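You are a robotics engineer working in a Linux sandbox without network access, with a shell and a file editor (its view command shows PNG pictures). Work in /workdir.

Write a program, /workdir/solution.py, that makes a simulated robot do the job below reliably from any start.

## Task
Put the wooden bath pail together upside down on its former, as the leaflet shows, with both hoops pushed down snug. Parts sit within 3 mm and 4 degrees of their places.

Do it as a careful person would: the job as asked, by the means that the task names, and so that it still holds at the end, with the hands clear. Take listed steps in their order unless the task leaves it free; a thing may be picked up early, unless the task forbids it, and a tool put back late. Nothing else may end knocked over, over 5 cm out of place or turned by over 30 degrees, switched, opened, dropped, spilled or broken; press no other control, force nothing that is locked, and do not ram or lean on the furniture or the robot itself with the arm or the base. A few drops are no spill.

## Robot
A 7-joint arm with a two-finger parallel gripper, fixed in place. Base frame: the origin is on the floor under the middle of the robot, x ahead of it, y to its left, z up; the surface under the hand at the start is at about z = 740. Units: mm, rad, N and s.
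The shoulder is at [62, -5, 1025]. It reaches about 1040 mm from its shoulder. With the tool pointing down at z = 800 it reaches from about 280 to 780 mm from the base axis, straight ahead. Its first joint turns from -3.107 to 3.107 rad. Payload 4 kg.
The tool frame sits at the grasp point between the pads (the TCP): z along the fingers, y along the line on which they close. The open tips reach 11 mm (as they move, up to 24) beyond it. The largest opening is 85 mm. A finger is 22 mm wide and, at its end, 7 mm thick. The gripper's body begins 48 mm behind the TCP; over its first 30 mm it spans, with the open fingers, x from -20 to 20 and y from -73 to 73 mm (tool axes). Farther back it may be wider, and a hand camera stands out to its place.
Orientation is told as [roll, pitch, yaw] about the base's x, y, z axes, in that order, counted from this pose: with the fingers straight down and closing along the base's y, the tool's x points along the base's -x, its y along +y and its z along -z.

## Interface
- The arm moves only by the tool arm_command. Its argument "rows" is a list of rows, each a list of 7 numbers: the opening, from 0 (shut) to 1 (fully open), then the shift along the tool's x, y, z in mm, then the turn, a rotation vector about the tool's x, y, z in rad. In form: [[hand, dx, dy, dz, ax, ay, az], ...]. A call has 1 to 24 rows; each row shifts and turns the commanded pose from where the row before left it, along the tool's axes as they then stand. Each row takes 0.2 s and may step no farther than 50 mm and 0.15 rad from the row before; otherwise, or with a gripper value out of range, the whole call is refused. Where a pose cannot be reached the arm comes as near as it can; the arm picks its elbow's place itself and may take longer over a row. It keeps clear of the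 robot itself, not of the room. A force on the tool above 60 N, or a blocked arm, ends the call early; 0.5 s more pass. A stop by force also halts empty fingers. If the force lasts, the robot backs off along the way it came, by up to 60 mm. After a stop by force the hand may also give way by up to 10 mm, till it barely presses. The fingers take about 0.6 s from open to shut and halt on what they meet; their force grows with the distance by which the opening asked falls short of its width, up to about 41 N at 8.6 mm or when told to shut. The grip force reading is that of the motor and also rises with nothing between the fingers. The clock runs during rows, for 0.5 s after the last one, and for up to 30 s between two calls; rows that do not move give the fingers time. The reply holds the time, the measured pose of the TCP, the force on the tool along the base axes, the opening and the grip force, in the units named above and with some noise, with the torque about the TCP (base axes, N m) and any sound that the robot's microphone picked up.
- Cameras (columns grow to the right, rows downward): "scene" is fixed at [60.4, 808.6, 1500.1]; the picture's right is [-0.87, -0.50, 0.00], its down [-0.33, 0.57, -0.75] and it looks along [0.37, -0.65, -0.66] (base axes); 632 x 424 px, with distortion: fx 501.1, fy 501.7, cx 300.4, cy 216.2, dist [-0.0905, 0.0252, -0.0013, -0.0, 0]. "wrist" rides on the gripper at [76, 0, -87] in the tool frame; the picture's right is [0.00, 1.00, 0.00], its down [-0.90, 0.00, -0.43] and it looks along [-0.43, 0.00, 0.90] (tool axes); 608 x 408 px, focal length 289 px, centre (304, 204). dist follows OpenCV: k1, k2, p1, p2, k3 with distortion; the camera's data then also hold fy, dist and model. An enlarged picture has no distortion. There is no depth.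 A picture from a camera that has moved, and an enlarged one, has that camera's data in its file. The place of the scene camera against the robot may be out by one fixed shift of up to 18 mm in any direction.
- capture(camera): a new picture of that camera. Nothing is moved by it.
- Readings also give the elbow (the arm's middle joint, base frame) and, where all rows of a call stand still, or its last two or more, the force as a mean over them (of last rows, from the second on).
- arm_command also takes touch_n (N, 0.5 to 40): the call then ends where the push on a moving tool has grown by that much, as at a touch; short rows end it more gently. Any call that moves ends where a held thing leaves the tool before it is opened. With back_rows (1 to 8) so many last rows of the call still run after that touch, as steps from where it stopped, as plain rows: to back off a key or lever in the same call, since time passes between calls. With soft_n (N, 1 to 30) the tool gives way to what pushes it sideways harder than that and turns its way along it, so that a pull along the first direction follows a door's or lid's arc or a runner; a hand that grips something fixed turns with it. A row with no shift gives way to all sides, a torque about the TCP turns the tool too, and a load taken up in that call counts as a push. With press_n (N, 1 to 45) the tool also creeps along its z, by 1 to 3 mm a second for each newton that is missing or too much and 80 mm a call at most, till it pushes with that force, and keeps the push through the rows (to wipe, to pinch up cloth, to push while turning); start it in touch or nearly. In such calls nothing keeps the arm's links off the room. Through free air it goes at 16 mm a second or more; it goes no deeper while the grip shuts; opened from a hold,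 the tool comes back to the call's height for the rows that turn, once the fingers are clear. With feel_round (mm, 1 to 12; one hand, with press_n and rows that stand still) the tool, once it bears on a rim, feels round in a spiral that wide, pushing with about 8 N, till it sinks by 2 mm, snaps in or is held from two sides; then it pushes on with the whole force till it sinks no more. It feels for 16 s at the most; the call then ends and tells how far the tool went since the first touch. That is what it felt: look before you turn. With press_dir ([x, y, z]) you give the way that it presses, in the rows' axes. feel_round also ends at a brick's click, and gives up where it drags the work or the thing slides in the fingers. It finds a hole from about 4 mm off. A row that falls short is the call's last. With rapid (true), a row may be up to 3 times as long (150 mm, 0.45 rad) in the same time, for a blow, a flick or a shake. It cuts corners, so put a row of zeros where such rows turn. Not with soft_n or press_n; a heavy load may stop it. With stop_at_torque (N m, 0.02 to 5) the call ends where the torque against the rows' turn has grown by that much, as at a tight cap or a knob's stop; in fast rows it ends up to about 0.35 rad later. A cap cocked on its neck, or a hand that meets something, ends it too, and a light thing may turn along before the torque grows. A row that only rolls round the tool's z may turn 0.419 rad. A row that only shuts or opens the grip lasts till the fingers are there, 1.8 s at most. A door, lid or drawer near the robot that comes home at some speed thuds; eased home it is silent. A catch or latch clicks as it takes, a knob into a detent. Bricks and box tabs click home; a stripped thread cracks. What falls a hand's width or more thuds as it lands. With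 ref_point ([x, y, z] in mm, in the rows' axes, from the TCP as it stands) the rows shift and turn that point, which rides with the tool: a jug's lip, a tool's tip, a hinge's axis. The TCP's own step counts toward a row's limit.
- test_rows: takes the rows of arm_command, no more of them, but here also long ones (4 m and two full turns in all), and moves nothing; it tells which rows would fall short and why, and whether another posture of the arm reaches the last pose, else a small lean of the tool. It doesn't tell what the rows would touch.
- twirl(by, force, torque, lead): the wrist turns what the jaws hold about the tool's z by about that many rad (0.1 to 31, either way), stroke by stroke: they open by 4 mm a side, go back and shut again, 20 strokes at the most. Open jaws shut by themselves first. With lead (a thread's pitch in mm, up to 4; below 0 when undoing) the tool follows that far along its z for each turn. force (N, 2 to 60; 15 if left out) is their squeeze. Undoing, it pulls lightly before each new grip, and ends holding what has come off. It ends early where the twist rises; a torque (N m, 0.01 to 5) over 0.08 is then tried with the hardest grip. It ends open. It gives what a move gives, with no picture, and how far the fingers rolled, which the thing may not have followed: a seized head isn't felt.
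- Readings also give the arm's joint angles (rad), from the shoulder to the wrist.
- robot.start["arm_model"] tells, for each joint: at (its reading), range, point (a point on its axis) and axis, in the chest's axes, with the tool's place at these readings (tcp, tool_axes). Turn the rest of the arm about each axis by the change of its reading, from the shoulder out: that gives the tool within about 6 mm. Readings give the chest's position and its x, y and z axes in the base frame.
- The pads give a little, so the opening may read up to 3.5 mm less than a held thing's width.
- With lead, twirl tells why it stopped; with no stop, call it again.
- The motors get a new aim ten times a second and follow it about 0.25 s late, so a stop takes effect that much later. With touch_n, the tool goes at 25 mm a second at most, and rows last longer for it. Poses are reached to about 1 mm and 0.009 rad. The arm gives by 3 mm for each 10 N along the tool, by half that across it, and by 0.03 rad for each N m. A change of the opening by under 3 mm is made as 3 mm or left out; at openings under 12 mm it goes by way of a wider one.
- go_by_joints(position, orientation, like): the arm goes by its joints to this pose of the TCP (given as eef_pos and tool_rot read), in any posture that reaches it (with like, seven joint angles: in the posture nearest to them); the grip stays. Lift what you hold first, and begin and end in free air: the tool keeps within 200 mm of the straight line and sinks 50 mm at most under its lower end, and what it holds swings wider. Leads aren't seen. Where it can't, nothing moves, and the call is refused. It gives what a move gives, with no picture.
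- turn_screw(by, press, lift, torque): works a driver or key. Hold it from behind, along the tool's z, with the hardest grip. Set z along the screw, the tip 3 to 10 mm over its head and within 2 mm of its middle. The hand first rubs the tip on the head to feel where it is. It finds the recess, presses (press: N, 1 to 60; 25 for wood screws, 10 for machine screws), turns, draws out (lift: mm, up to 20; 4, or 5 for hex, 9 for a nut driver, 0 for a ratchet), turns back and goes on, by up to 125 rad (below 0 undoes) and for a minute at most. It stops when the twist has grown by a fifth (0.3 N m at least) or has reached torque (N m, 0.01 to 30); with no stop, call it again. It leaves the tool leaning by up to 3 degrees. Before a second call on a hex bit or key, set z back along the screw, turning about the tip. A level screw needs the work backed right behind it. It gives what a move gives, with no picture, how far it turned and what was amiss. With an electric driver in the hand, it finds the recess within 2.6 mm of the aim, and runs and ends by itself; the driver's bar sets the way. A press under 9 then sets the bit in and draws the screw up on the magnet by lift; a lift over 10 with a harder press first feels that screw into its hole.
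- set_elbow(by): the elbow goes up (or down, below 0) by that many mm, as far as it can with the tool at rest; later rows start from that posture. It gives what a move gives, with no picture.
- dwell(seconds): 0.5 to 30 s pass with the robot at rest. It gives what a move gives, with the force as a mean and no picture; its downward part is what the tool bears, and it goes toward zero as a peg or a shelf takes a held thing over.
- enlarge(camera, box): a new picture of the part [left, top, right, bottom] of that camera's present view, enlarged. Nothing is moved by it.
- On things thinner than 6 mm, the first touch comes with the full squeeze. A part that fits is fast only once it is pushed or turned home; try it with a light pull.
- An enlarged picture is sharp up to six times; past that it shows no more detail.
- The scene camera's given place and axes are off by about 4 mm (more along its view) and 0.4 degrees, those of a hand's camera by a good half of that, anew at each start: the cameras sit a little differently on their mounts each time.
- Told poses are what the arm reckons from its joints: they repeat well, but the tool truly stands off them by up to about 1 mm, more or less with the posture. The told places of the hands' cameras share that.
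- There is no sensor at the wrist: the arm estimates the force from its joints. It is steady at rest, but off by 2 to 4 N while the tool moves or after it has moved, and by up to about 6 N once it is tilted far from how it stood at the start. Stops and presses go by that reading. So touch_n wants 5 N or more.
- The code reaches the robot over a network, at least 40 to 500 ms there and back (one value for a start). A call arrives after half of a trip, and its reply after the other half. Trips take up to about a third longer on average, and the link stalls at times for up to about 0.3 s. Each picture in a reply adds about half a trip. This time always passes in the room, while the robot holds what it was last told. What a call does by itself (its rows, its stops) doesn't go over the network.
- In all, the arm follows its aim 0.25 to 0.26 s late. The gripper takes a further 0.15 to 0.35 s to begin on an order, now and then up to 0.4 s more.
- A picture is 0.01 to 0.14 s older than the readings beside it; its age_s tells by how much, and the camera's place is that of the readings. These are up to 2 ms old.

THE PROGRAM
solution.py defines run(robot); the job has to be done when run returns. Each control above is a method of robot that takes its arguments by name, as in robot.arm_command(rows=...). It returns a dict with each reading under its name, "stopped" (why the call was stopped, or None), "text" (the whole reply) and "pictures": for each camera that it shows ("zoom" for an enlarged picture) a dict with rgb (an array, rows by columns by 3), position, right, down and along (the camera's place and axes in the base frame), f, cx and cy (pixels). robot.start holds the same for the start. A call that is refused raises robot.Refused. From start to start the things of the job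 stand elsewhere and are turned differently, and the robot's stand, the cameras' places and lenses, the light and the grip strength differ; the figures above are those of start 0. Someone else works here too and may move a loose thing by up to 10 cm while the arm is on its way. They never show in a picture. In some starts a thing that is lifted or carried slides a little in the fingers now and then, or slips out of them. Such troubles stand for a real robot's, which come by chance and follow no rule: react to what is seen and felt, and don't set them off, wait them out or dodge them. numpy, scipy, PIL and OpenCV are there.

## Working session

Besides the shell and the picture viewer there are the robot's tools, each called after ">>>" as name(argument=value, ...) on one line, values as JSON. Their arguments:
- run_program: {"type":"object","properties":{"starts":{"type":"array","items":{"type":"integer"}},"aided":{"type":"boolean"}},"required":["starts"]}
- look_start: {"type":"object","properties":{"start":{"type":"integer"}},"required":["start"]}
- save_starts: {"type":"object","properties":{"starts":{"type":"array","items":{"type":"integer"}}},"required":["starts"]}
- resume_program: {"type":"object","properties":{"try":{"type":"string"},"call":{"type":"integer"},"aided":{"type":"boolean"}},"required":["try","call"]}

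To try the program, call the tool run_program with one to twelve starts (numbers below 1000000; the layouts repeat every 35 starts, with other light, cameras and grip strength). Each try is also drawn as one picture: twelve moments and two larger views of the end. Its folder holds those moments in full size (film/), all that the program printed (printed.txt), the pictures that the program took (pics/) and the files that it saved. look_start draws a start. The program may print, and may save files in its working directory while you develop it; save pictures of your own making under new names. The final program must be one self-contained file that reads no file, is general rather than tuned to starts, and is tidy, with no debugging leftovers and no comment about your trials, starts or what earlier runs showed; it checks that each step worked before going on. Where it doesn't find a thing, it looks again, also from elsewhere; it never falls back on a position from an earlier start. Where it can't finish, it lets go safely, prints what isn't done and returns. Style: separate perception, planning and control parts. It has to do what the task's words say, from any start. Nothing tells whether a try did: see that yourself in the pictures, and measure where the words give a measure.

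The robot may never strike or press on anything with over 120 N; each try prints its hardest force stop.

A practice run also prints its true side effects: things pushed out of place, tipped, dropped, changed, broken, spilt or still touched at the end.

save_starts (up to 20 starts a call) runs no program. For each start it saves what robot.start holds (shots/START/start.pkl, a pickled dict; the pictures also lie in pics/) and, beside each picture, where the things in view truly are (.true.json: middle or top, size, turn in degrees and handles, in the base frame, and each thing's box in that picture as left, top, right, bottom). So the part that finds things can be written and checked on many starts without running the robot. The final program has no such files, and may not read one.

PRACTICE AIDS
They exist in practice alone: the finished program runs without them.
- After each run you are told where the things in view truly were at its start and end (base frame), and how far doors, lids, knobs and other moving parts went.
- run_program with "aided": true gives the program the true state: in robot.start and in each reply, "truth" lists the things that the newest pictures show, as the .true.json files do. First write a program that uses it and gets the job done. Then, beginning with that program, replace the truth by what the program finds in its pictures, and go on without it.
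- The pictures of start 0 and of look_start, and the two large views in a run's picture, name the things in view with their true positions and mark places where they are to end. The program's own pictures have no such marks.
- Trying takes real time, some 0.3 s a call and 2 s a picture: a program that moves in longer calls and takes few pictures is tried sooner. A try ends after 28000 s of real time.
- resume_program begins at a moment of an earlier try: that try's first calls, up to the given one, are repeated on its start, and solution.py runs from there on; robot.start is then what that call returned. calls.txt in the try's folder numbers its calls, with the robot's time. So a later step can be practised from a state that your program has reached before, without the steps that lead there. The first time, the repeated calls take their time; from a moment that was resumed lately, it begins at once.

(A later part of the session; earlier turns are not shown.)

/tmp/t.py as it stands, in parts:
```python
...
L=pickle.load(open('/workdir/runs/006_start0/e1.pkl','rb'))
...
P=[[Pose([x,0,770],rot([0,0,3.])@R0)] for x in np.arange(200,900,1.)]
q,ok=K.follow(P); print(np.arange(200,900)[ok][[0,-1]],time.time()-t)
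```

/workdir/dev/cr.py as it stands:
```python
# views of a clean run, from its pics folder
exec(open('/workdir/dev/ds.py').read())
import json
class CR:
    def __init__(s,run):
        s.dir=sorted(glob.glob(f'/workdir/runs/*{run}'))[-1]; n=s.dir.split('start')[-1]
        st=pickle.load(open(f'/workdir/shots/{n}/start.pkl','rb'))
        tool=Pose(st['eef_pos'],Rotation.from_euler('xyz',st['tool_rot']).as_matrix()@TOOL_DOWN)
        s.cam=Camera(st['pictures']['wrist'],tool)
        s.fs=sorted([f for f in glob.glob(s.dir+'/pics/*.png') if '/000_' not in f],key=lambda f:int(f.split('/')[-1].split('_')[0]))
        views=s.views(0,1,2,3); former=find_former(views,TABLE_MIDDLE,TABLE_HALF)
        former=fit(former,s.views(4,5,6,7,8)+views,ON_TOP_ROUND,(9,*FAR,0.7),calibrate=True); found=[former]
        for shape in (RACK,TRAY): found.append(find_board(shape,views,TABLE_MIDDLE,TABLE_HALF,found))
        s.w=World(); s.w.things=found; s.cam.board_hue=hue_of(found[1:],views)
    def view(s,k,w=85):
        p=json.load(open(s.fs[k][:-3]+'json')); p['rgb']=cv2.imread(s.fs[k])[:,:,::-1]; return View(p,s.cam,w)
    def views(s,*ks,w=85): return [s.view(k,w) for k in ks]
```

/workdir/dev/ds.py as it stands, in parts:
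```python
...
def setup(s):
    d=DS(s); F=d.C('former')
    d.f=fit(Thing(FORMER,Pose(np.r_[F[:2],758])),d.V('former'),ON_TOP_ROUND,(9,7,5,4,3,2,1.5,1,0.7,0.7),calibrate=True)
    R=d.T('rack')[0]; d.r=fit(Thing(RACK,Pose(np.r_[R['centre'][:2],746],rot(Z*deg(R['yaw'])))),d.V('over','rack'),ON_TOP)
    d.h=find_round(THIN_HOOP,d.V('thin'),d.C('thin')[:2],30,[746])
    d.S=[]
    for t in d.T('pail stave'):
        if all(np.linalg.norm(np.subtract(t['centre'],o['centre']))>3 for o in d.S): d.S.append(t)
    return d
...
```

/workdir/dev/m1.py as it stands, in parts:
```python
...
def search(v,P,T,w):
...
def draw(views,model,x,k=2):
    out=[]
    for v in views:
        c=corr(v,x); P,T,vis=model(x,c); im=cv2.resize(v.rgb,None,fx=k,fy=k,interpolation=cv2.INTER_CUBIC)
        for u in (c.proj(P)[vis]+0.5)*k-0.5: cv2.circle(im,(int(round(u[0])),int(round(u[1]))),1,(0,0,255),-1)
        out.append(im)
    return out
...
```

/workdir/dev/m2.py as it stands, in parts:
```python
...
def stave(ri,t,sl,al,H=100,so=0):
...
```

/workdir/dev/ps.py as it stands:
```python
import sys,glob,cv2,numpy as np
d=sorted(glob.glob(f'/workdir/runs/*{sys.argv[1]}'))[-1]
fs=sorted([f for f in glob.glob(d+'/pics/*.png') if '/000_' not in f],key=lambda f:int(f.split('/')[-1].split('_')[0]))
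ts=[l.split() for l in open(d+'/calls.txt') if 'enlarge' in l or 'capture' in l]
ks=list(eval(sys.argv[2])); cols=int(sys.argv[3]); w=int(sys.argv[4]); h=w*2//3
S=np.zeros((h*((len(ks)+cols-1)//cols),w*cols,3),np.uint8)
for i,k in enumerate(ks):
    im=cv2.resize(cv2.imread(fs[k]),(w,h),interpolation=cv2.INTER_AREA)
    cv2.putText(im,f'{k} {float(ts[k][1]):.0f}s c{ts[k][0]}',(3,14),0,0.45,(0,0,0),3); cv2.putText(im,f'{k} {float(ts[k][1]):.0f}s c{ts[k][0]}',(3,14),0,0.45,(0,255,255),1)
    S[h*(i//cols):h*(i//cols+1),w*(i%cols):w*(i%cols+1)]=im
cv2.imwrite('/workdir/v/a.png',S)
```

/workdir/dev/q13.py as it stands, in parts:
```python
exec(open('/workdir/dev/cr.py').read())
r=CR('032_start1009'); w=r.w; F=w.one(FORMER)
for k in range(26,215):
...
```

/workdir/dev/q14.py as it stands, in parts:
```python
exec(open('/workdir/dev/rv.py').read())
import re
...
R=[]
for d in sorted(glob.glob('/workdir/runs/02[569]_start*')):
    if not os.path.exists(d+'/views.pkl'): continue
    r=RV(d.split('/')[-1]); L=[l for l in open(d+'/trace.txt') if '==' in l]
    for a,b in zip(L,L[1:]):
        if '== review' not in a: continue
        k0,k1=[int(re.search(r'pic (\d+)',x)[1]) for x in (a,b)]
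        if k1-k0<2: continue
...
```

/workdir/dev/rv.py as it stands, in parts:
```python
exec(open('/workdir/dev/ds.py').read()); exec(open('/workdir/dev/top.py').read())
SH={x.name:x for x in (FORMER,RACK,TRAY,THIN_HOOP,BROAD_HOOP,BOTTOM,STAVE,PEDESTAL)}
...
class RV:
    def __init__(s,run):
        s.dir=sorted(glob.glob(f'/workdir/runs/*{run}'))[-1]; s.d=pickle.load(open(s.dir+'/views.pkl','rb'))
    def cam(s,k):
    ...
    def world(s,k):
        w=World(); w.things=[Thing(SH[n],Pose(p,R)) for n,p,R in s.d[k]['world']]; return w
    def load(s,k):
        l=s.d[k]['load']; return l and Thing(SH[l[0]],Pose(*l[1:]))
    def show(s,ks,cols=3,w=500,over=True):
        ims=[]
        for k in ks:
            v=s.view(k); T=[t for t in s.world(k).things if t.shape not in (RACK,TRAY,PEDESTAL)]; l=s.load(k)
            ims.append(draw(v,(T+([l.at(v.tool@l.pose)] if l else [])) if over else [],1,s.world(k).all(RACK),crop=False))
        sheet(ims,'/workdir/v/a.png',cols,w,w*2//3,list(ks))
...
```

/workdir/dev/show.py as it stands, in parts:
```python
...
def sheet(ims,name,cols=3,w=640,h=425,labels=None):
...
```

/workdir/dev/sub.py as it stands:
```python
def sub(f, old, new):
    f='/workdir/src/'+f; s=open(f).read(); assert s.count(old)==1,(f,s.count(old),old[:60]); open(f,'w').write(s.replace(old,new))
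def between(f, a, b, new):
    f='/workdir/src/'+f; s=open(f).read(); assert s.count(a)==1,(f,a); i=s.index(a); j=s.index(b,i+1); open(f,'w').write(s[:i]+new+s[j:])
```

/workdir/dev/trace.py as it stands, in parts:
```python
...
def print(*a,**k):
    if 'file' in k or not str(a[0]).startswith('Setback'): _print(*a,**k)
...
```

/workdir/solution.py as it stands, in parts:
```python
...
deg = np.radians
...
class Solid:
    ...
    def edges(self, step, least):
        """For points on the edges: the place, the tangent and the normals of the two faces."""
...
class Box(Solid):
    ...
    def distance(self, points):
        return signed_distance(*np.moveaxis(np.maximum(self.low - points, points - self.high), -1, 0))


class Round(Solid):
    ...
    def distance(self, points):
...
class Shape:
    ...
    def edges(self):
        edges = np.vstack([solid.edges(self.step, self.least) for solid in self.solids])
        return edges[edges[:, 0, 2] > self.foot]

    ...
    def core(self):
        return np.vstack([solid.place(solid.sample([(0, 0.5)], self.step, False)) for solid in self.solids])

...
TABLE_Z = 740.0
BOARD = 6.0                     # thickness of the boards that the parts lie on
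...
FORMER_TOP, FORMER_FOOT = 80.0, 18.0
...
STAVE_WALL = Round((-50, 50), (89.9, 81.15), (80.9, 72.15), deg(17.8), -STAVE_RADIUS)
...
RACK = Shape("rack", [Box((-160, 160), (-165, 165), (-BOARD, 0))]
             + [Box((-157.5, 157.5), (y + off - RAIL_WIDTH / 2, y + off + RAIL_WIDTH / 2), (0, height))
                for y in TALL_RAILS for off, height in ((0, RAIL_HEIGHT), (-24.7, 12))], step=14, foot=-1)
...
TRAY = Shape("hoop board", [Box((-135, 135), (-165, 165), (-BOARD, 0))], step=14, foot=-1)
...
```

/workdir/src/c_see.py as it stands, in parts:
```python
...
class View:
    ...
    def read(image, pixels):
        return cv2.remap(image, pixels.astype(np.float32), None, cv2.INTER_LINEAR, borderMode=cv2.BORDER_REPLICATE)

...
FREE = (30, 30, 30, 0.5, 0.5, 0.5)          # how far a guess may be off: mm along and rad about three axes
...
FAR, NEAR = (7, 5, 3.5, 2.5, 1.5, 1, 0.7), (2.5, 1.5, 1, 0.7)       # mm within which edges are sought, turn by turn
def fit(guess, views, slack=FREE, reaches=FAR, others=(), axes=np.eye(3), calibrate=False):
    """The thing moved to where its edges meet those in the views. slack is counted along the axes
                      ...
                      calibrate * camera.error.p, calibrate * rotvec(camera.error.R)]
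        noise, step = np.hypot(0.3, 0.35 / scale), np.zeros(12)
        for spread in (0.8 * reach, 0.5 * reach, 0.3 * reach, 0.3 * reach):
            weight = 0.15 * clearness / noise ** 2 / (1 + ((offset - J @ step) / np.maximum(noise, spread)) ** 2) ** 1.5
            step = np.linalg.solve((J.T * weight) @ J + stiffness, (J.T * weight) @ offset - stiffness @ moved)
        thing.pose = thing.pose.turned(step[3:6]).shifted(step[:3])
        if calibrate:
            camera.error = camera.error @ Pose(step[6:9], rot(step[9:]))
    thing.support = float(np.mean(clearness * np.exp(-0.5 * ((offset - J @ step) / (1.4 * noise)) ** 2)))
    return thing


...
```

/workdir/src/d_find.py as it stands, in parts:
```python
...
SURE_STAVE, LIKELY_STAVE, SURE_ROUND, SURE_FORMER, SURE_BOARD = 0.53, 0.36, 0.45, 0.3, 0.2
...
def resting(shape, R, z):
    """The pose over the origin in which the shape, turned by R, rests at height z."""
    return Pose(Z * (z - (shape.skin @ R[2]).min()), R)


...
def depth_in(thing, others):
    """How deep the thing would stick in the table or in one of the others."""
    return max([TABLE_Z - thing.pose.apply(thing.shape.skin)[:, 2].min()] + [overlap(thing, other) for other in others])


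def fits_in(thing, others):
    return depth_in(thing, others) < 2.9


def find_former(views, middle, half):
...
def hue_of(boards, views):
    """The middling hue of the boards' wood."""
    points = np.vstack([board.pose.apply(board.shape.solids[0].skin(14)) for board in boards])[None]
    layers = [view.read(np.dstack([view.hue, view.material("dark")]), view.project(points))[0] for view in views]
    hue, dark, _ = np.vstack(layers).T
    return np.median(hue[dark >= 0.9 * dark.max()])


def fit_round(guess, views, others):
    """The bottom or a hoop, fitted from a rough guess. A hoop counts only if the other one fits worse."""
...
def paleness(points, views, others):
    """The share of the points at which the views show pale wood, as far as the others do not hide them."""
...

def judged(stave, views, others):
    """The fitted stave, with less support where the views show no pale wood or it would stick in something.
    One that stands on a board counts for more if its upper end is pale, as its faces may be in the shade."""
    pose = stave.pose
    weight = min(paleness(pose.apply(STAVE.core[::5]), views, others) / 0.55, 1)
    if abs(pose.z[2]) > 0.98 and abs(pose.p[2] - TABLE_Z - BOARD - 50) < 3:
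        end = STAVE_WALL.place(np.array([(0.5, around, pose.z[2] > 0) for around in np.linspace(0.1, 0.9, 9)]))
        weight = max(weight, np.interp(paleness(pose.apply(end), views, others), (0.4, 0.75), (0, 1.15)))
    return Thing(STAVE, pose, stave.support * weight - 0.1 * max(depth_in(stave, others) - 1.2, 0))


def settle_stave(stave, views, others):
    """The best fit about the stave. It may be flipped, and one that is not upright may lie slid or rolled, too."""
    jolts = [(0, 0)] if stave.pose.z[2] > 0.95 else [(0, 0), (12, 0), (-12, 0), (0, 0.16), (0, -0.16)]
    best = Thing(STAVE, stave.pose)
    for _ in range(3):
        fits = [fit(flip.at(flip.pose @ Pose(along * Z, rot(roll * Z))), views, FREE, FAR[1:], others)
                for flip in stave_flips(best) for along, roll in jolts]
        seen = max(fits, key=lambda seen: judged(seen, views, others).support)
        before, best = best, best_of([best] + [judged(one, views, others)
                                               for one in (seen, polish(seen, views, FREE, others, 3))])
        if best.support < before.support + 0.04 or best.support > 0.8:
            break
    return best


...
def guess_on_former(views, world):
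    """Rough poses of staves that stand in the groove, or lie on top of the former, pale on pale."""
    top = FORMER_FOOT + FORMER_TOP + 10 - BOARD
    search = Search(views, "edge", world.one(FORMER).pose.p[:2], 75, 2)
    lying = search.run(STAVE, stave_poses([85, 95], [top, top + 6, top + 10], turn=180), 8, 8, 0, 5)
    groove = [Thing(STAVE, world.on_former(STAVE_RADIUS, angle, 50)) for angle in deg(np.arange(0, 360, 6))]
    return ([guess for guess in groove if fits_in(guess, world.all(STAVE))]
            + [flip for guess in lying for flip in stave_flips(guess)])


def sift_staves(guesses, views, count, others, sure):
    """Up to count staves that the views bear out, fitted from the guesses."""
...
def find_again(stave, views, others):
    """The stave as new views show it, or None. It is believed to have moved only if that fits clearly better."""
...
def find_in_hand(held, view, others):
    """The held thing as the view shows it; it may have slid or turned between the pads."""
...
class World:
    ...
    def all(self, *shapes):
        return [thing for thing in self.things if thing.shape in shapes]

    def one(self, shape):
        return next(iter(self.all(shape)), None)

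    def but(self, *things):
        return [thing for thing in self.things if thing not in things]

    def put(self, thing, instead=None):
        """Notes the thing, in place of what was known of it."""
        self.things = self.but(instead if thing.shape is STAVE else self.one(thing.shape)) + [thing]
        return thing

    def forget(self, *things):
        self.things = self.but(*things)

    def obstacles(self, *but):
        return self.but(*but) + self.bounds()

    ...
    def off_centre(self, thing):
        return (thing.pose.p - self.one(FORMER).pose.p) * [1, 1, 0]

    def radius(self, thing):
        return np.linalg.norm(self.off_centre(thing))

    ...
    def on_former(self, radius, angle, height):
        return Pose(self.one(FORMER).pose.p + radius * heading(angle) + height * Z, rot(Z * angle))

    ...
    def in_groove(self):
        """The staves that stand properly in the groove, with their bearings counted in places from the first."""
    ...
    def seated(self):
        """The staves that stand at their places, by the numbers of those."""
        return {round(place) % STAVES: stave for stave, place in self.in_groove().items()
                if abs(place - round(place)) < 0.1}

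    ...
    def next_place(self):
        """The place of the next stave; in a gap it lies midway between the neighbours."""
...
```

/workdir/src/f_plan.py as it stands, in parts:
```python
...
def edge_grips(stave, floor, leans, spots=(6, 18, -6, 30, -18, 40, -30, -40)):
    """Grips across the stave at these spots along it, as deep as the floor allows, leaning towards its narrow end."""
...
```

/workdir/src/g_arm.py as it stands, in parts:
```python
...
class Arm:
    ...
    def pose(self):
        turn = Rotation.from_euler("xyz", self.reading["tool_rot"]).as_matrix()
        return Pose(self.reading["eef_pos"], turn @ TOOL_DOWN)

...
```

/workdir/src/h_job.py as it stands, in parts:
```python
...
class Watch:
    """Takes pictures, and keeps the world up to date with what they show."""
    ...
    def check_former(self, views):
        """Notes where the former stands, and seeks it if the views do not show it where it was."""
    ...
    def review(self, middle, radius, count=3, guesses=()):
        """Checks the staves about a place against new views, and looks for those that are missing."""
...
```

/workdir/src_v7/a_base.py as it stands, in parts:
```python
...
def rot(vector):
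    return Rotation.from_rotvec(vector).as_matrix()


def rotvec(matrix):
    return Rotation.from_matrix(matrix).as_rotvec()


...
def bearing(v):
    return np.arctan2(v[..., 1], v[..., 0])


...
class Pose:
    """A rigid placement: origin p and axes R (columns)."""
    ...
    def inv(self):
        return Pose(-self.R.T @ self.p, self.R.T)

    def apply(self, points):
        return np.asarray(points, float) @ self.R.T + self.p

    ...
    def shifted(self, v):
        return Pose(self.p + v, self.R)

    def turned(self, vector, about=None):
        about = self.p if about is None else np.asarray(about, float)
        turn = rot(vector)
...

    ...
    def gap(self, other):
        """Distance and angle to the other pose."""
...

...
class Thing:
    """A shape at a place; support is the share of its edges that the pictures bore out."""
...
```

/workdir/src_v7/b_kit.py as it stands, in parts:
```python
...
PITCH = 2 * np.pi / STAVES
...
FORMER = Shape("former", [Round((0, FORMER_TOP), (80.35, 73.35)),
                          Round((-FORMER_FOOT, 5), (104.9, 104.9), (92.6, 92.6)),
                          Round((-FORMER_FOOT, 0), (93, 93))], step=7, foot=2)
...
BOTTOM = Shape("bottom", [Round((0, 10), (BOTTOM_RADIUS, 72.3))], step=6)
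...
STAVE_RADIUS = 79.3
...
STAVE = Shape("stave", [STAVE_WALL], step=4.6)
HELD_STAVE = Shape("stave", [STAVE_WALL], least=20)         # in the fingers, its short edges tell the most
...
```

```bash
cd /workdir && cat > dev/q15.py <<'E'
exec(open('/workdir/dev/cr.py').read())
r=CR('032_start1009'); w=r.w
b=fit_round(Thing(BOTTOM,w.on_former(0,0,80)),r.views(29,30,31),w.things); w.put(b); print('bottom',b.pose.p-w.one(FORMER).pose.p)
def D(s):
    a=bearing(w.off_centre(s)); off=w.on_former(STAVE_RADIUS,a,50).inv()@s.pose
    return 'pl%.2f off%s rot%s s%.2f %s'%((a+np.pi/2)/PITCH,off.p.round(1),np.degrees(rotvec(off.R)).round(1),s.support,s in w.seated().values())
for n,ks in enumerate(((35,36),(40,41),(61,62))):
    place=w.next_place(); place=place.turned(place.y*0.012,place.apply(50*Z)).shifted(0.6*place.x)
    s=w.put(Thing(STAVE,place)); V=r.views(*ks,w=45); o=w.but(s)
    s=w.put(judged(fit(s,V,(3,3,3,.06,.06,.06),FAR[2:],o),V,o),s); print('seat',D(s))
class H:
    def look(s,*a): return s.V
h=H(); W=Watch(h,w); Watch.missing=property(lambda s:max(3-len([x for x in w.all(STAVE) if w.radius(x)<100]),0))
for ks,rad in (((63,64,65),65),((96,97,98),130),((113,114,115),130),((127,128,129),130)):
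    V=h.V=r.views(*ks)
    if ks[0]>90: W.check_former(r.views(*range(ks[0]-4,ks[0])) if ks[0]!=113 else r.views(110,111,112))
    tg=np.mean([v.pose.p+(775-v.pose.p[2])/(v.tool.R@v.camera.sight)[2]*(v.tool.R@v.camera.sight) for v in V],0)
    W.review(tg,rad); print(ks,tg-w.one(FORMER).pose.p,'phase',np.degrees(w.phase))
    for s in w.all(STAVE): print('   ',D(s))
E
python3 dev/q15.py
```

```text
bottom [ 0.5  -0.32 81.06]
seat pl-0.00 off[-0.5  0.  -1.4] rot[ 0.1 -0.2  0. ] s0.68 True
seat pl1.03 off[-0.9  0.  -0.3] rot[ 1.5  0.9 -1.1] s0.70 True
seat pl1.99 off[-0.9  0.  -0.4] rot[-0.2  0.2  0.4] s0.66 True
(63, 64, 65) [ 72.97 -25.55  17.  ] phase -90.16339988624861
    pl-0.00 off[-0.5  0.  -1.4] rot[ 0.1 -0.2  0. ] s0.68 True
    pl1.99 off[-0.6  0.  -0.4] rot[-0.   0.1  0.1] s0.49 True
(96, 97, 98) [ 48.67 -62.82  17.  ] phase -90.47178990470165
    pl-0.00 off[ 0.6 -0.  -0.8] rot[ 0.2  0.1 -0.1] s0.45 True
    pl1.99 off[-0.2  0.  -0.1] rot[-0.2  0.2  0.5] s0.56 True
    pl0.97 off[1.  0.  0.2] rot[-0.1 -0.3  0.4] s0.58 True
(113, 114, 115) [ 45.53 -65.85  17.  ] phase -89.35112084637744
    pl-0.01 off[-0.4  0.  -0.6] rot[ 0.2 -0.1 -0. ] s0.81 True
    pl2.02 off[ 0.2  0.  -0.1] rot[-0.1  0.2 -0.3] s0.61 True
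    pl1.04 off[ 1.2  0.  -0.3] rot[ 0.2 -0.1  0.1] s0.57 True
(127, 128, 129) [ 44.12 -62.39  17.  ] phase -89.01048591090489
    pl-0.00 off[-0.7 -0.  -0.5] rot[-0.1  0.  -0. ] s0.67 True
    pl2.03 off[ 1.4  0.  -0.1] rot[-0.2  0.4 -0.5] s0.58 True
    pl1.05 off[ 0.6  0.  -0.3] rot[ 0.1 -0.9 -0.8] s0.60 True
```

```bash
cd /workdir && cp solution.py old/solution_v7_clean.py && python3 - <<'E'
exec(open('/workdir/dev/sub.py').read())
sub('c_see.py','''    thing.support = float(np.mean(clearness * np.exp(-0.5 * ((offset - J @ step) / (1.4 * noise)) ** 2)))
    return thing
''','''    counts = np.where(at_joints(thing, others), 0.15, 1)
    thing.support = float(np.average(clearness * np.exp(-0.5 * ((offset - J @ step) / (1.4 * noise)) ** 2),
                                     weights=np.concatenate([counts[shown] for shown in seen])))
    return thing


def at_joints(thing, others):
    """Which of the thing's edge points lie against an upright stave; a tight joint hardly shows."""
    points = thing.pose.apply(thing.shape.edges[:, 0])
    touching = np.zeros(len(points), bool)
    for other in others:
        if other.shape is thing.shape is STAVE and other.pose.z[2] > 0.99:
            touching |= other.distance(points, 3.0) < 2
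    return touching
''')
between('d_find.py','def judged(','def settle_stave','''def judged(stave, views, others):
    """The fitted stave, with less support where the views show no pale wood or it would stick in something.
    One that stands on a board counts for more if its upper end is pale, as its faces may be in the shade;
    so does one on the former that is pale all over, where the former's dark wall would show."""
    pose = stave.pose
    pale = paleness(pose.apply(STAVE.core[::5]), views, others)
    weight = min(pale / 0.55, 1)
    upright, foot = abs(pose.z[2]) > 0.98, pose.p[2] - 50 - TABLE_Z
    if upright and abs(foot - BOARD) < 3:
        end = STAVE_WALL.place(np.array([(0.5, around, pose.z[2] > 0) for around in np.linspace(0.1, 0.9, 9)]))
        weight = max(weight, np.interp(paleness(pose.apply(end), views, others), (0.4, 0.75), (0, 1.15)))
    elif upright and abs(foot - FORMER_FOOT) < 8:
        weight *= np.interp(pale, (0.65, 0.85), (1, 1.15))
    return Thing(STAVE, pose, stave.support * weight - 0.1 * max(depth_in(stave, others) - 1.2, 0))


''')
sub('d_find.py','''    groove = [Thing(STAVE, world.on_former(STAVE_RADIUS, angle, 50)) for angle in deg(np.arange(0, 360, 6))]
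    return ([guess for guess in groove if fits_in(guess, world.all(STAVE))]
''','''    angles = world.phase + deg(np.arange(0, 360, 6))
    groove = [Thing(STAVE, world.on_former(STAVE_RADIUS, angle, 50)) for angle in angles]
    return ([guess for guess in groove if depth_in(guess, world.all(STAVE)) < 4]
''')
E
python3 dev/q15.py
cat > dev/q16.py <<'E'
import sys
SRC=sys.argv[1]
exec(open('/workdir/dev/rv.py').read().replace("exec(open('/workdir/dev/ds.py').read())","exec(open('/workdir/dev/ds.py').read().replace('/src/','/'+SRC+'/'))"))
import re
def err(s,T):
    x=min(T,key=lambda x:np.linalg.norm(s.pose.p-x['centre'])); return np.linalg.norm(s.pose.p-x['centre']),x
R=[];C=[]; rng=np.random.default_rng(0)
for d in sorted(glob.glob('/workdir/runs/02[569]_start*')):
    if not os.path.exists(d+'/views.pkl'): continue
    r=RV(d.split('/')[-1]); L=[l for l in open(d+'/trace.txt') if '==' in l]; hue=None
    for a,b in zip(L,L[1:]):
        k0,k1=[int(re.search(r'pic (\d+)',x)[1]) for x in (a,b)]
        if k1-k0<2 or k0>330: continue
        w=r.world(k0); F=w.one(FORMER)
        if not w.one(BOTTOM) or w.radius(w.one(BOTTOM))>5: continue
        if hue is None: hue=hue_of(r.world(12).all(RACK,TRAY),r.views(0,1,2,3,12)[:4])
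        if '== set_stave_down' in a and r.d[k1-1]['load'] is None:
            w=r.world(k1-1); V=r.views(k1-2,k1-1); V[0].camera.board_hue=hue; s=w.things[-1]; o=w.but(s)
            s=w.put(judged(fit(s,V,(3,3,3,.06,.06,.06),FAR[2:],o),V,o),s)
            T=[x for x in r.d[k1-1]['truth']+r.d[k1-2]['truth'] if 'pail stave' in x['name']]; e,x=err(s,T)
            C.append((d[-12:],k1,s.support,s in w.seated().values(),e,x['centre'][2],x['tilt']))
        if '== review' not in a: continue
        V=r.views(*range(k0,k1)); V[0].camera.board_hue=hue
        tg=np.mean([v.pose.p+(775-v.pose.p[2])/(v.tool.R@v.camera.sight)[2]*(v.tool.R@v.camera.sight) for v in V],0)
        if np.linalg.norm((tg-F.pose.p)[:2])>130: continue
        T=[x for k in range(k0,k1) for x in r.d[k]['truth'] if 'pail stave' in x['name']]
        for n,s in w.seated().items():
            if np.linalg.norm((tg-s.pose.p)[:2])>100: continue
            o=w.but(s); g=find_again(s,V,o); e0,x=err(s,T)
            ok=False
            if g: w.put(g,s); ok=g in w.seated().values(); w.put(s,g)
            refound=np.nan
            if rng.random()<0.35:
                w.forget(s); gs=[q for q in guess_on_former(V,w) if q.pose.z[2]>0.99 and np.linalg.norm((tg-q.pose.p)[:2])<100]
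                f=sift_staves(gs,V,2,w.obstacles(),SURE_STAVE); w.things.append(s)
                refound=-1 if not f else max(err(q,T)[0] for q in f)
            R.append((d[-12:],k0,n,e0,g.support if g else 0,err(g,T)[0] if g else -1,ok,refound,x['centre'][2],x['tilt']))
pickle.dump((R,C),open(f'/workdir/dev/q16_{SRC}.pkl','wb'))
E
(OMP_NUM_THREADS=1 OPENBLAS_NUM_THREADS=1 python3 dev/q16.py src_v7 & OMP_NUM_THREADS=1 OPENBLAS_NUM_THREADS=1 python3 dev/q16.py src; wait)
cat > dev/q17.py <<'E'
import pickle,numpy as np
np.set_printoptions(suppress=True,precision=2,linewidth=200)
for S in ('src_v7','src'):
    R,C=pickle.load(open(f'/workdir/dev/q16_{S}.pkl','rb')); A=np.array([x[3:] for x in R],float); B=np.array([x[2:] for x in C],float)
    good=(A[:,5]<809.5)&(A[:,6]<=2)&(A[:,0]<5)
    print(S,len(A),'lost',(A[good,1]==0).sum(),'unseated',(A[good,3]==0).sum(),'err>3',(A[:,2]>3).sum(),'err',np.percentile(A[:,2],[50,95,99,100]),'sup',np.percentile(A[good,1],[1,5,50]),'refind n',np.isfinite(A[:,4]).sum(),'miss',(A[:,4]==-1).sum(),'wrong',(A[:,4]>3.5).sum())
    for x in R:
        if x[5]>3 or x[5]<0 or x[7]>3.5 or x[7]==-1: print('    ',x[:3],np.array(x[3:],float))
    g=(B[:,3]<809.5)&(B[:,4]<=2); p=(B[:,0]>0.6)&(B[:,1]>0)
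    print('  seat checks',len(B),'good rejected',(g&~p).sum(),'bad',(~g).sum(),'bad passed',(~g&p).sum(),B[~g&p])
E
python3 dev/q17.py
```

```text
bottom [ 0.5  -0.32 81.06]
seat pl-0.00 off[-0.5  0.  -1.4] rot[ 0.1 -0.2  0. ] s0.79 True
seat pl1.03 off[-0.9  0.  -0.3] rot[ 1.5  0.9 -1.1] s0.82 True
seat pl1.99 off[-0.9  0.  -0.4] rot[-0.2  0.2  0.4] s0.80 True
(63, 64, 65) [ 72.97 -25.55  17.  ] phase -89.90187890272462
    pl-0.00 off[-0.5  0.  -1.4] rot[ 0.1 -0.2  0. ] s0.79 True
    pl1.02 off[-0.1  0.  -0.4] rot[ 0.1 -0.4  0.2] s0.77 True
    pl1.99 off[-0.7  0.  -0.4] rot[0.  0.1 0. ] s0.71 True
(96, 97, 98) [ 48.68 -62.83  17.  ] phase -89.96449100732907
    pl-0.00 off[ 0.6  0.  -0.8] rot[ 0.2  0.1 -0.2] s0.74 True
    pl1.01 off[ 0.8 -0.  -0.1] rot[ 0.1 -0.3  0.2] s0.74 True
    pl1.99 off[-0.2  0.  -0.2] rot[-0.1  0.2  0.4] s0.76 True
(113, 114, 115) [ 45.53 -65.85  17.  ] phase -89.432396994385
    pl-0.01 off[-0.4 -0.  -0.6] rot[ 0.2 -0.1 -0. ] s0.92 True
    pl1.03 off[ 1.1  0.  -0.2] rot[-0.1 -0.1  0.2] s0.72 True
    pl2.02 off[ 0.2  0.  -0.1] rot[-0.1  0.3 -0.4] s0.79 True
(127, 128, 129) [ 44.12 -62.39  17.  ] phase -89.02092318449633
    pl-0.00 off[-0.7  0.  -0.5] rot[-0.1  0.  -0. ] s0.77 True
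    pl1.05 off[ 0.7  0.  -0.3] rot[-0.  -1.  -0.9] s0.77 True
    pl2.03 off[ 1.4 -0.  -0.2] rot[-0.2  0.4 -0.5] s0.72 True
src_v7 677 lost 0 unseated 0 err>3 1 err [0.97 2.23 2.71 3.34] sup [0.45 0.52 0.69] refind n 213 miss 24 wrong 2
     ('025_start117', 129, 5) [  1.59   0.69   1.3    1.    -1.   808.     0.  ]
     ('025_start139', 159, 3) [  0.44   0.59   0.52   1.    -1.   808.     0.  ]
     ('025_start139', 159, 8) [  1.82   0.77   1.21   1.    -1.   808.     0.  ]
     ('026_start111', 100, 3) [  1.16   0.44   1.68   1.    -1.   808.     0.  ]
     ('026_start111', 100, 9) [  2.34   0.47   1.91   1.    -1.   808.     0.  ]
     ('026_start113', 93, 2) [  0.87   0.55   0.97   1.    -1.   808.     0.  ]
     ('026_start143', 125, 0) [  1.98   0.44   1.62   1.    -1.   808.     0.  ]
     ('026_start143', 125, 3) [  1.18   0.49   1.58   1.    -1.   808.     0.  ]
     ('026_start145', 132, 4) [ 21.49   0.    -1.     0.      nan 808.     0.  ]
     ('026_start145', 221, 9) [  1.13   0.8    1.04   1.    -1.   808.     0.  ]
     ('026_start149', 166, 3) [  2.11   0.51   1.86   1.    -1.   808.     0.  ]
     ('026_start160', 192, 2) [  1.43   0.56   0.79   1.    -1.   808.     0.  ]
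     ('026_start161', 165, 7) [  0.81   0.52   0.74   1.    -1.   808.     0.  ]
     ('026_start161', 191, 6) [  2.48   0.56   2.61   1.    -1.   808.     0.  ]
     ('026_start161', 191, 7) [  0.46   0.73   3.34   1.     2.07 808.     0.  ]
     ('026_start161', 203, 5) [  2.3   0.5   2.2   1.   -1.  808.    0. ]
     ('026_start161', 219, 1) [  1.43   0.5    1.     1.    -1.   808.     0.  ]
     ('026_start161', 253, 4) [  1.39   0.51   1.46   1.    -1.   808.     0.  ]
     ('026_start169', 171, 2) [  1.07   0.47   1.27   1.    -1.   808.     0.  ]
     ('029_start213', 62, 3) [  1.68   0.63   0.27   1.    -1.   808.     0.  ]
     ('029_start213', 77, 5) [  1.02   0.66   1.04   1.     3.77 808.     0.  ]
     ('029_start213', 128, 3) [  0.82   0.46   1.62   1.    -1.   808.     0.  ]
     ('029_start214', 131, 0) [  1.99   0.52   2.2    1.    -1.   808.     0.  ]
     ('029_start214', 131, 4) [  2.21   0.68   1.78   1.     3.5  808.     0.  ]
     ('029_start214', 131, 7) [  1.16   0.67   1.28   1.    -1.   808.     0.  ]
     ('029_start230', 77, 5) [  2.82   0.67   1.42   1.    -1.   808.     0.  ]
     ('029_start230', 77, 6) [  4.11   0.79   1.51   1.    -1.   808.     0.  ]
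     ('029_start239', 44, 1) [  2.22   0.74   0.25   1.    -1.   808.     0.  ]
  seat checks 350 good rejected 39 bad 2 bad passed 0 []
src 677 lost 0 unseated 1 err>3 2 err [0.96 2.21 2.71 4.99] sup [0.56 0.69 0.89] refind n 213 miss 5 wrong 3
     ('025_start117', 129, 5) [  1.59   0.99   1.3    1.    -1.   808.     0.  ]
     ('026_start111', 100, 3) [  1.16   0.66   1.68   1.    -1.   808.     0.  ]
     ('026_start143', 137, 5) [  2.24   0.76   4.99   0.      nan 808.     0.  ]
     ('026_start145', 132, 4) [ 21.49   0.    -1.     0.      nan 808.     0.  ]
     ('026_start145', 221, 9) [  1.13   1.02   1.04   1.    -1.   808.     0.  ]
     ('026_start161', 191, 6) [  2.48   0.86   2.61   1.     4.45 808.     0.  ]
     ('026_start161', 219, 1) [  1.43   0.71   3.09   1.     1.95 808.     0.  ]
     ('029_start213', 77, 5) [  1.02   0.82   1.04   1.     3.77 808.     0.  ]
     ('029_start214', 131, 7) [  1.16   0.93   1.28   1.     3.81 808.     0.  ]
     ('029_start230', 77, 5) [  2.82   0.79   1.42   1.    -1.   808.     0.  ]
     ('029_start239', 44, 1) [  2.22   0.78   2.09   1.    -1.   808.     0.  ]
  seat checks 350 good rejected 11 bad 2 bad passed 0 []
```

```bash
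cd /workdir && rm -rf src_a && cp -r src src_a && sed -i 's/at_joints(thing, others), 0.15, 1)/at_joints(thing, others), 0.35, 1)/' src_a/c_see.py && cat > dev/q18.py <<'E'
exec(open('/workdir/dev/rv.py').read())
import re
for run,k0,n in (('025_start117',129,5),('026_start145',221,9),('029_start230',77,5),('029_start239',44,1),('026_start111',100,3),('026_start143',137,5)):
    r=RV(run); ks=[int(re.search(r'pic (\d+)',l)[1]) for l in open(r.dir+'/trace.txt') if '==' in l]; k1=min(k for k in ks if k>k0)
    w=r.world(k0); V=r.views(*range(k0,k1)); V[0].camera.board_hue=hue_of(r.world(12).all(RACK,TRAY),r.views(0,1,2,3,12)[:4])
    s=w.seated()[n]; w.forget(s); P=lambda s:round((bearing(w.off_centre(s))-w.phase)/PITCH%10,2)
    T=[Thing(STAVE,Pose(x['centre'])) for x in r.d[k0]['truth'] if 'pail stave' in x['name']]
    gs=[q for q in guess_on_former(V,w) if q.pose.z[2]>0.99 and q.pose.gap(s.pose)[0]<20]
    print(run,'believed',sorted(P(x) for x in [s,*w.in_groove()]),'true',sorted(P(x) for x in T if w.radius(x)<90),'depth',round(depth_in(s,w.things),1))
    for g in gs:
        f=fit(g,V,FREE,FAR,w.obstacles()); j=settle_stave(f,V,w.obstacles()); print('   ',P(g),P(f),round(f.support,2),round(depth_in(f,w.things),1),P(j),round(j.support,2),round(depth_in(j,w.things),1))
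E
(OMP_NUM_THREADS=1 OPENBLAS_NUM_THREADS=1 python3 dev/q16.py src_a & python3 dev/q18.py | sed 's/np.float64//g'; wait); sed -i "s/for S in .*/for S in __import__('sys').argv[1:]:/" dev/q17.py; python3 dev/q17.py src_a
```

```text
025_start117 believed [(0.99), (1.99), (2.98), (4.0), (4.99), (5.95), (6.98), (8.0), (9.99)] true [(0.99), (1.98), (2.98), (3.97), (4.96), (5.97), (6.97), (7.98), (9.98)] depth 1.3
    5.0 4.94 0.88 3.2 4.94 0.81 3.2
026_start145 believed [(1.01), (1.98), (2.99), (3.99), (4.98), (6.0), (7.02), (7.99), (9.0), (9.99)] true [(1.01), (1.99), (2.97), (3.99), (4.98), (5.99), (6.98), (7.99), (8.99), (10.0)] depth 0.6
    9.0 9.01 0.83 3.3 9.01 0.81 3.0
029_start230 believed [(0.99), (1.98), (2.99), (4.02), (4.98), (5.99), (10.0)] true [(0.99), (1.96), (2.96), (3.95), (4.93), (5.92), (6.9), (9.99)] depth 1.4
    5.0 4.95 0.83 3.3 4.95 0.74 3.3
    5.17 4.95 0.83 3.3 4.95 0.74 3.3
    5.33 5.18 0.65 4.5 4.95 0.74 3.3
029_start239 believed [(1.05), (2.01), (9.99)] true [(0.01), (1.0), (2.02)] depth 2.9
    0.67 0.62 0.48 4.1 0.7 0.47 4.1
    0.83 0.99 0.78 3.5 0.99 0.67 3.5
    1.0 1.0 0.79 0.5 0.99 0.67 3.5
026_start111 believed [(1.01), (1.98), (2.99), (3.98), (4.96), (6.01), (7.01), (7.96), (8.98), (9.98)] true [(0.99), (2.0), (2.97), (3.96), (4.93), (5.98), (6.96), (7.99), (8.99), (9.99)] depth 0.2
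    3.0 3.03 0.54 4.3 2.97 0.34 3.2
026_start143 believed [(0.98), (1.96), (2.97), (4.0), (5.0), (5.97), (6.96), (7.99), (9.01), (10.0)] true [(0.01), (0.97), (1.96), (2.96), (3.95), (4.97), (5.98), (7.0), (8.0), (9.05)] depth 1.1
    5.0 4.99 0.78 0.8 4.98 0.75 2.8
    5.17 4.99 0.79 0.8 4.98 0.91 0.9
    5.33 5.23 0.48 4.5 4.98 0.56 2.3
src_a 677 lost 0 unseated 0 err>3 1 err [ 0.95  2.2   2.7  21.59] sup [0.57 0.66 0.86] refind n 213 miss 6 wrong 3
     ('025_start117', 129, 5) [  1.59   0.92   1.3    1.    -1.   808.     0.  ]
     ('025_start139', 159, 8) [  1.82   0.93   1.21   1.    -1.   808.     0.  ]
     ('026_start111', 100, 3) [  1.16   0.6    1.68   1.    -1.   808.     0.  ]
     ('026_start145', 132, 4) [ 21.49   0.36  21.59   1.      nan 808.     0.  ]
     ('026_start145', 221, 9) [  1.13   0.99   1.04   1.    -1.   808.     0.  ]
     ('026_start161', 191, 6) [  2.48   0.79   2.61   1.     4.45 808.     0.  ]
     ('029_start213', 77, 5) [  1.02   0.81   1.04   1.     3.77 808.     0.  ]
     ('029_start214', 131, 7) [  1.16   0.88   1.28   1.     3.81 808.     0.  ]
     ('029_start230', 77, 5) [  2.82   0.79   1.42   1.    -1.   808.     0.  ]
     ('029_start239', 44, 1) [  2.22   0.79   2.09   1.    -1.   808.     0.  ]
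  seat checks 350 good rejected 10 bad 2 bad passed 0 []
```

```bash
cd /workdir && python3 - <<'E'
exec(open('/workdir/dev/sub.py').read())
sub('c_see.py','at_joints(thing, others), 0.15, 1)','at_joints(thing, others), 0.25, 1)')
sub('d_find.py','''def fits_in(thing, others):
    return depth_in(thing, others) < 2.9
''','''def fits_in(thing, others):
    """Whether there is room for the thing. An upright stave may have nudged its neighbours aside."""
    return depth_in(thing, others) < (4.5 if thing.shape is STAVE and thing.pose.z[2] > 0.99 else 2.9)
''')
sub('d_find.py','if depth_in(guess, world.all(STAVE)) < 4]','if fits_in(guess, world.all(STAVE))]')
E
rm -rf src_a && cp -r src src_a && sed -i 's/(0.65, 0.85), (1, 1.15)/(0.65, 0.85), (1, 1)/' src_a/d_find.py
(OMP_NUM_THREADS=1 OPENBLAS_NUM_THREADS=1 python3 dev/q16.py src_a & OMP_NUM_THREADS=1 OPENBLAS_NUM_THREADS=1 python3 dev/q16.py src; wait); python3 dev/q17.py src_a src
```

```text
Still running in the background as job /tmp/bash_jobs.1000/6a4820fa041e (pid 6573).
```

```bash
cd /workdir; ps aux | grep q16 | head; cat /tmp/bash_jobs.1000/6a4820fa041e/stdout /tmp/bash_jobs.1000/6a4820fa041e/stderr; uptime; free -m
```

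```text
agent     6906  0.0  0.0   4320  2656 ?        S    04:49   0:00 grep q16
 04:49:28 up  7:34,  0 users,  load average: 1.12, 1.66, 1.64
               total        used        free      shared  buff/cache   available
Mem:            3984         643        2758          13         838        3341
Swap:              0           0           0
```

```bash
cd /workdir; sleep 30; ls -la dev/q16_*.pkl; cat /tmp/bash_jobs.1000/6a4820fa041e/stdout
```

```text
-rw-r--r-- 1 agent agent 94443 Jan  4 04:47 dev/q16_src.pkl
-rw-r--r-- 1 agent agent 94443 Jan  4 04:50 dev/q16_src_a.pkl
-rw-r--r-- 1 agent agent 86411 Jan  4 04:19 dev/q16_src_v7.pkl
src_a 677 lost 0 unseated 0 err>3 1 err [0.95 2.2  2.71 3.24] sup [0.49 0.58 0.76] refind n 213 miss 1 wrong 4
     ('026_start111', 100, 3) [  1.16   0.55   1.68   1.    -1.   808.     0.  ]
     ('026_start143', 137, 5) [  2.24   0.76   3.24   1.      nan 808.     0.  ]
     ('026_start145', 132, 4) [ 21.49   0.    -1.     0.      nan 808.     0.  ]
     ('026_start161', 191, 6) [  2.48   0.7    2.61   1.     4.45 808.     0.  ]
     ('029_start213', 128, 3) [  0.82   0.57   1.62   1.     3.62 808.     0.  ]
     ('029_start213', 128, 9) [  1.32   0.87   1.15   1.     3.64 808.     0.  ]
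     ('029_start214', 131, 7) [  1.16   0.79   1.28   1.     3.81 808.     0.  ]
  seat checks 350 good rejected 39 bad 2 bad passed 0 []
src 677 lost 0 unseated 0 err>3 0 err [0.95 2.19 2.63 2.98] sup [0.58 0.67 0.88] refind n 213 miss 1 wrong 8
     ('025_start139', 159, 3) [  0.44   0.81   0.52   1.    20.83 808.     0.  ]
     ('025_start139', 159, 8) [  1.82   0.93   1.21   1.     5.12 808.     0.  ]
     ('026_start111', 100, 3) [  1.16   0.63   1.68   1.    -1.   808.     0.  ]
     ('026_start145', 132, 4) [ 21.49   0.    -1.     0.      nan 808.     0.  ]
     ('026_start161', 191, 6) [  2.48   0.82   2.61   1.     4.45 808.     0.  ]
     ('029_start213', 128, 3) [  0.82   0.67   1.62   1.     3.62 808.     0.  ]
     ('029_start214', 131, 0) [  1.99   0.69   1.35   1.    21.   808.     0.  ]
     ('029_start214', 131, 1) [  2.06   0.74   1.27   1.    21.   808.     0.  ]
     ('029_start214', 131, 4) [  2.21   0.86   1.78   1.     4.29 808.     0.  ]
     ('029_start214', 131, 7) [  1.16   0.9    1.28   1.     3.81 808.     0.  ]
  seat checks 350 good rejected 11 bad 2 bad passed 0 []
```

```bash
cd /workdir && python3 - <<'E'
exec(open('/workdir/dev/sub.py').read())
old=open('/workdir/src_v7/d_find.py').read(); i=old.index('def judged('); j=old.index('def settle_stave')
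between('d_find.py','def judged(','def settle_stave',old[i:j])
E
cat > dev/q19.py <<'E'
exec(open('/workdir/dev/rv.py').read())
import re
for run,k0,n in (('025_start139',159,3),('029_start214',131,0),('029_start214',131,1),('029_start214',131,None)):
    r=RV(run); ks=[int(re.search(r'pic (\d+)',l)[1]) for l in open(r.dir+'/trace.txt') if '==' in l]; k1=min(k for k in ks if k>k0)
    w=r.world(k0); V=r.views(*range(k0,k1)); V[0].camera.board_hue=hue_of(r.world(12).all(RACK,TRAY),r.views(0,1,2,3,12)[:4])
    print(run,len(w.seated())); w.forget(w.seated().get(n))
    gs=[q for q in guess_on_former(V,w) if q.pose.z[2]>0.99]
    for s in sift_staves(gs,V,2,w.obstacles(),0.35):
        a=bearing(w.off_centre(s)); off=w.on_former(STAVE_RADIUS,a,50).inv()@s.pose
        print('   pl%.2f off%s rot%s s%.2f depth %.1f'%((a-w.phase)/PITCH%10,off.p.round(1),np.degrees(rotvec(off.R)).round(1),s.support,depth_in(s,w.things))); w.put(s)
E
time python3 dev/q19.py
```

```text
025_start139 10
   pl3.01 off[ 1.5 -0.  -0.2] rot[ 0.2 -2.2  0. ] s0.69 depth 1.1
   pl7.61 off[ 0.3  0.  -0.2] rot[ 0.4 -0.7  0.6] s0.45 depth 4.1
029_start214 10
   pl0.01 off[-0.3  0.   0.3] rot[ 0.4  0.3 -1.1] s0.60 depth 0.6
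   pl4.02 off[ 1.3 -0.   0.2] rot[ 0.3 -2.3 -0.3] s0.41 depth 4.5
029_start214 10
   pl0.96 off[ 0.2  0.  -0.2] rot[-0.4 -0.2  0.5] s0.68 depth 0.8
   pl4.02 off[ 1.3 -0.   0.2] rot[ 0.3 -2.3 -0.3] s0.41 depth 4.5
029_start214 10
   pl4.02 off[ 1.3 -0.   0.2] rot[ 0.3 -2.3 -0.3] s0.41 depth 4.5
   pl6.42 off[1.1 0.  0.5] rot[ 1.5 -0.9 -0.2] s0.45 depth 4.0
real	0m22.816s
user	0m22.613s
sys	0m0.214s
```

```bash
cd /workdir && sed -i 's/< (4.5 if thing.shape is STAVE/< (3.6 if thing.shape is STAVE/' src/d_find.py && (OMP_NUM_THREADS=1 OPENBLAS_NUM_THREADS=1 nohup python3 dev/q16.py src > v/q16.log 2>&1 &) ; python3 - <<'E'
import json,glob
L=[l.split() for l in open('/workdir/runs/032_start1005/calls.txt')]
P=[(int(l[0]),float(l[1])) for l in L if l[-1] in('enlarge','capture')]
print(len(P))
E
python3 dev/ps.py 032_start1005 "range(30,210,2)" 12 160
```

```text
217
```

View /workdir/v/a.png

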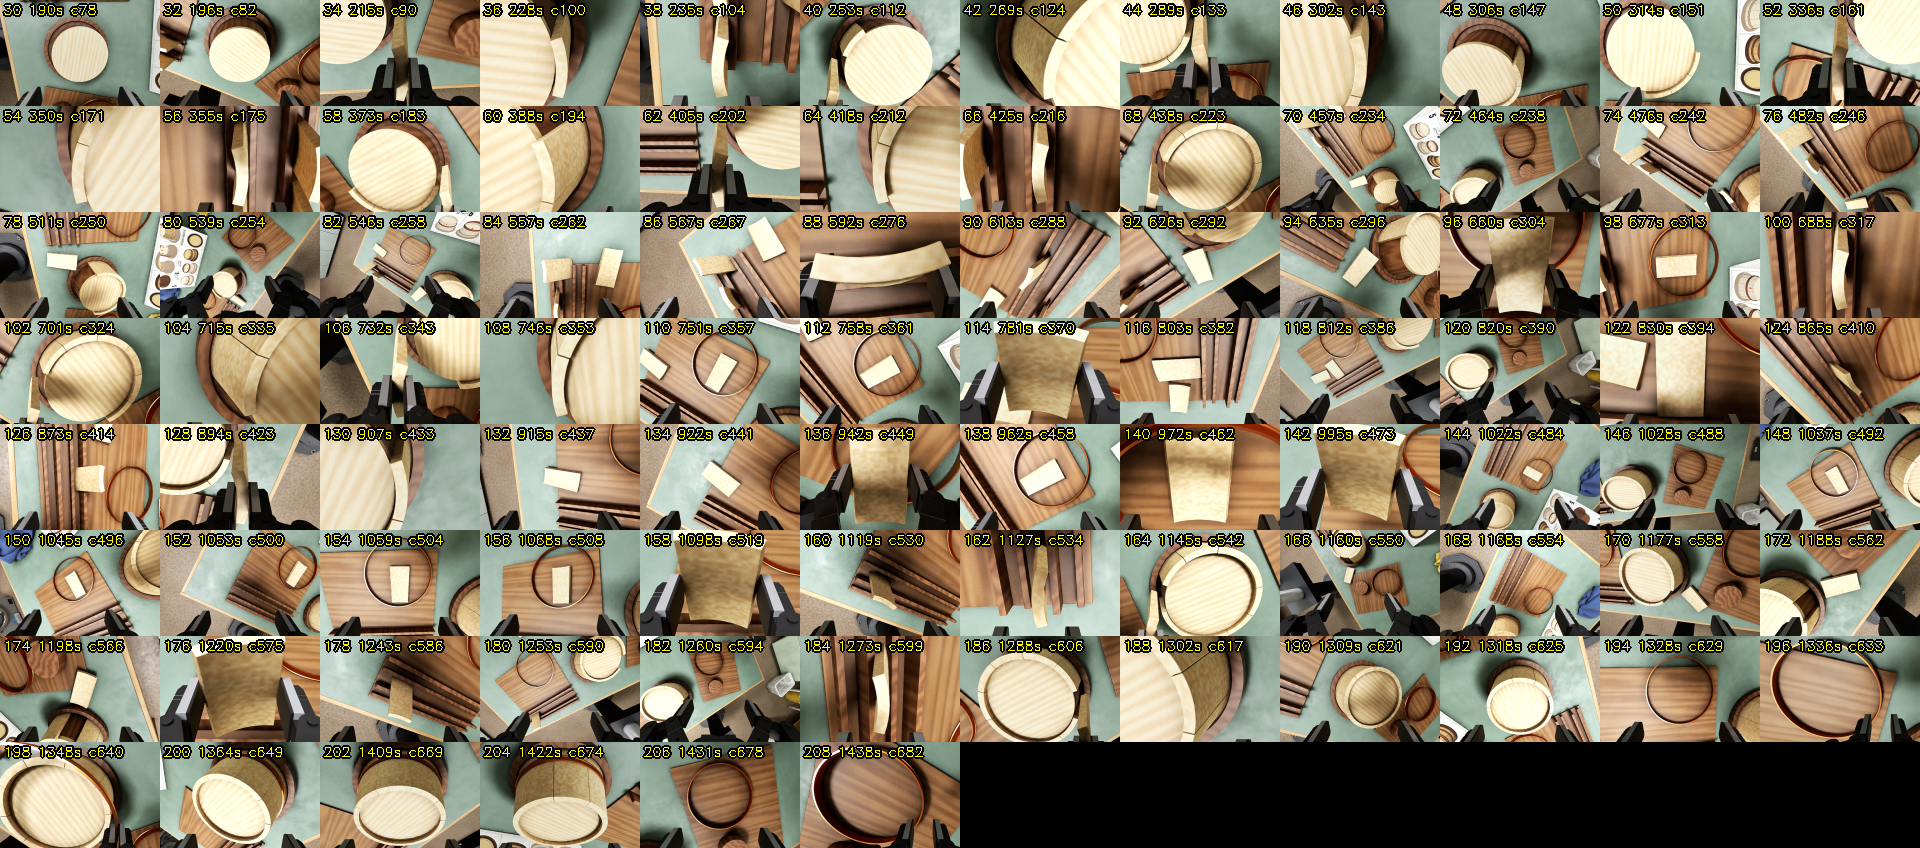

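```bash
cd /workdir && cat > dev/q20.py <<'E'
exec(open('/workdir/dev/cr.py').read())
r=CR('032_start1005'); w=r.w
s=Thing(STAVE,resting(STAVE,rot(Y*deg(95)),TABLE_Z)); s2=Thing(STAVE,resting(STAVE,rot(Y*deg(-85)),TABLE_Z))
G=[(n,l,sp,g) for n,x in (('hol',s),('up',s2)) for l in (24,36) for sp in (6,18,30) for g in edge_grips(x,[],(l,),(sp,))[::2]]
ims=[];ks=(114,115,141,142,143,158,176,177)
for k in ks:
    v=r.view(k,52)
    fs=[(fit(Thing(HELD_STAVE,v.tool@g.held),[v],(2,0.6,2,0.03,0.06,0.02),FAR[2:],(),v.tool.R),n,l,sp,g) for n,l,sp,g in G]
    f,n,l,sp,g=max(fs,key=lambda x:x[0].support)
    v=r.view(k,g.width); h=Thing(STAVE,v.tool@g.held); f2=find_in_hand(h,v,w.things)
    print(k,n,l,sp,round(f.support,2),round(f2.support,2),v.tool.R.T@(f2.pose.p-h.pose.p),np.degrees(v.tool.R.T@rotvec(f2.pose.R@h.pose.R.T)),round(paleness(f2.pose.apply(STAVE.core[::5]),[v],w.things),2))
    ims.append(draw(v,[Thing(HELD_STAVE,f2.pose)],1,crop=False))
sheet(ims,'/workdir/v/a.png',4,450,300,ks)
E
python3 dev/q20.py
```

```text
114 hol 24 6 0.47 0.62 [-0.72 -0.69  2.66] [-2.27  0.16  2.55] 0.99
115 hol 24 30 0.28 0.24 [ 0.   -0.14 -0.06] [-0.07  0.04 -0.22] 0.24
141 hol 36 6 0.42 0.44 [-2.11 -0.52  6.14] [-0.01 -9.13  0.3 ] 0.99
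142 hol 36 6 0.46 0.45 [-4.34 -0.34  6.34] [ 0.39 -7.67  0.55] 1.0
143 hol 36 6 0.46 0.46 [0.22 0.82 0.45] [ 2.14 -1.84  1.78] 0.97
158 hol 24 6 0.49 0.5 [0.09 0.25 2.78] [-0.55 -1.04  0.41] 0.97
176 hol 24 6 0.46 0.49 [-0.81  0.07  0.36] [-0.21 -2.13 -1.52] 0.98
177 up 24 6 0.18 0.1 [-0.05  0.03 -0.01] [0.01 0.02 0.03] 0.21
```

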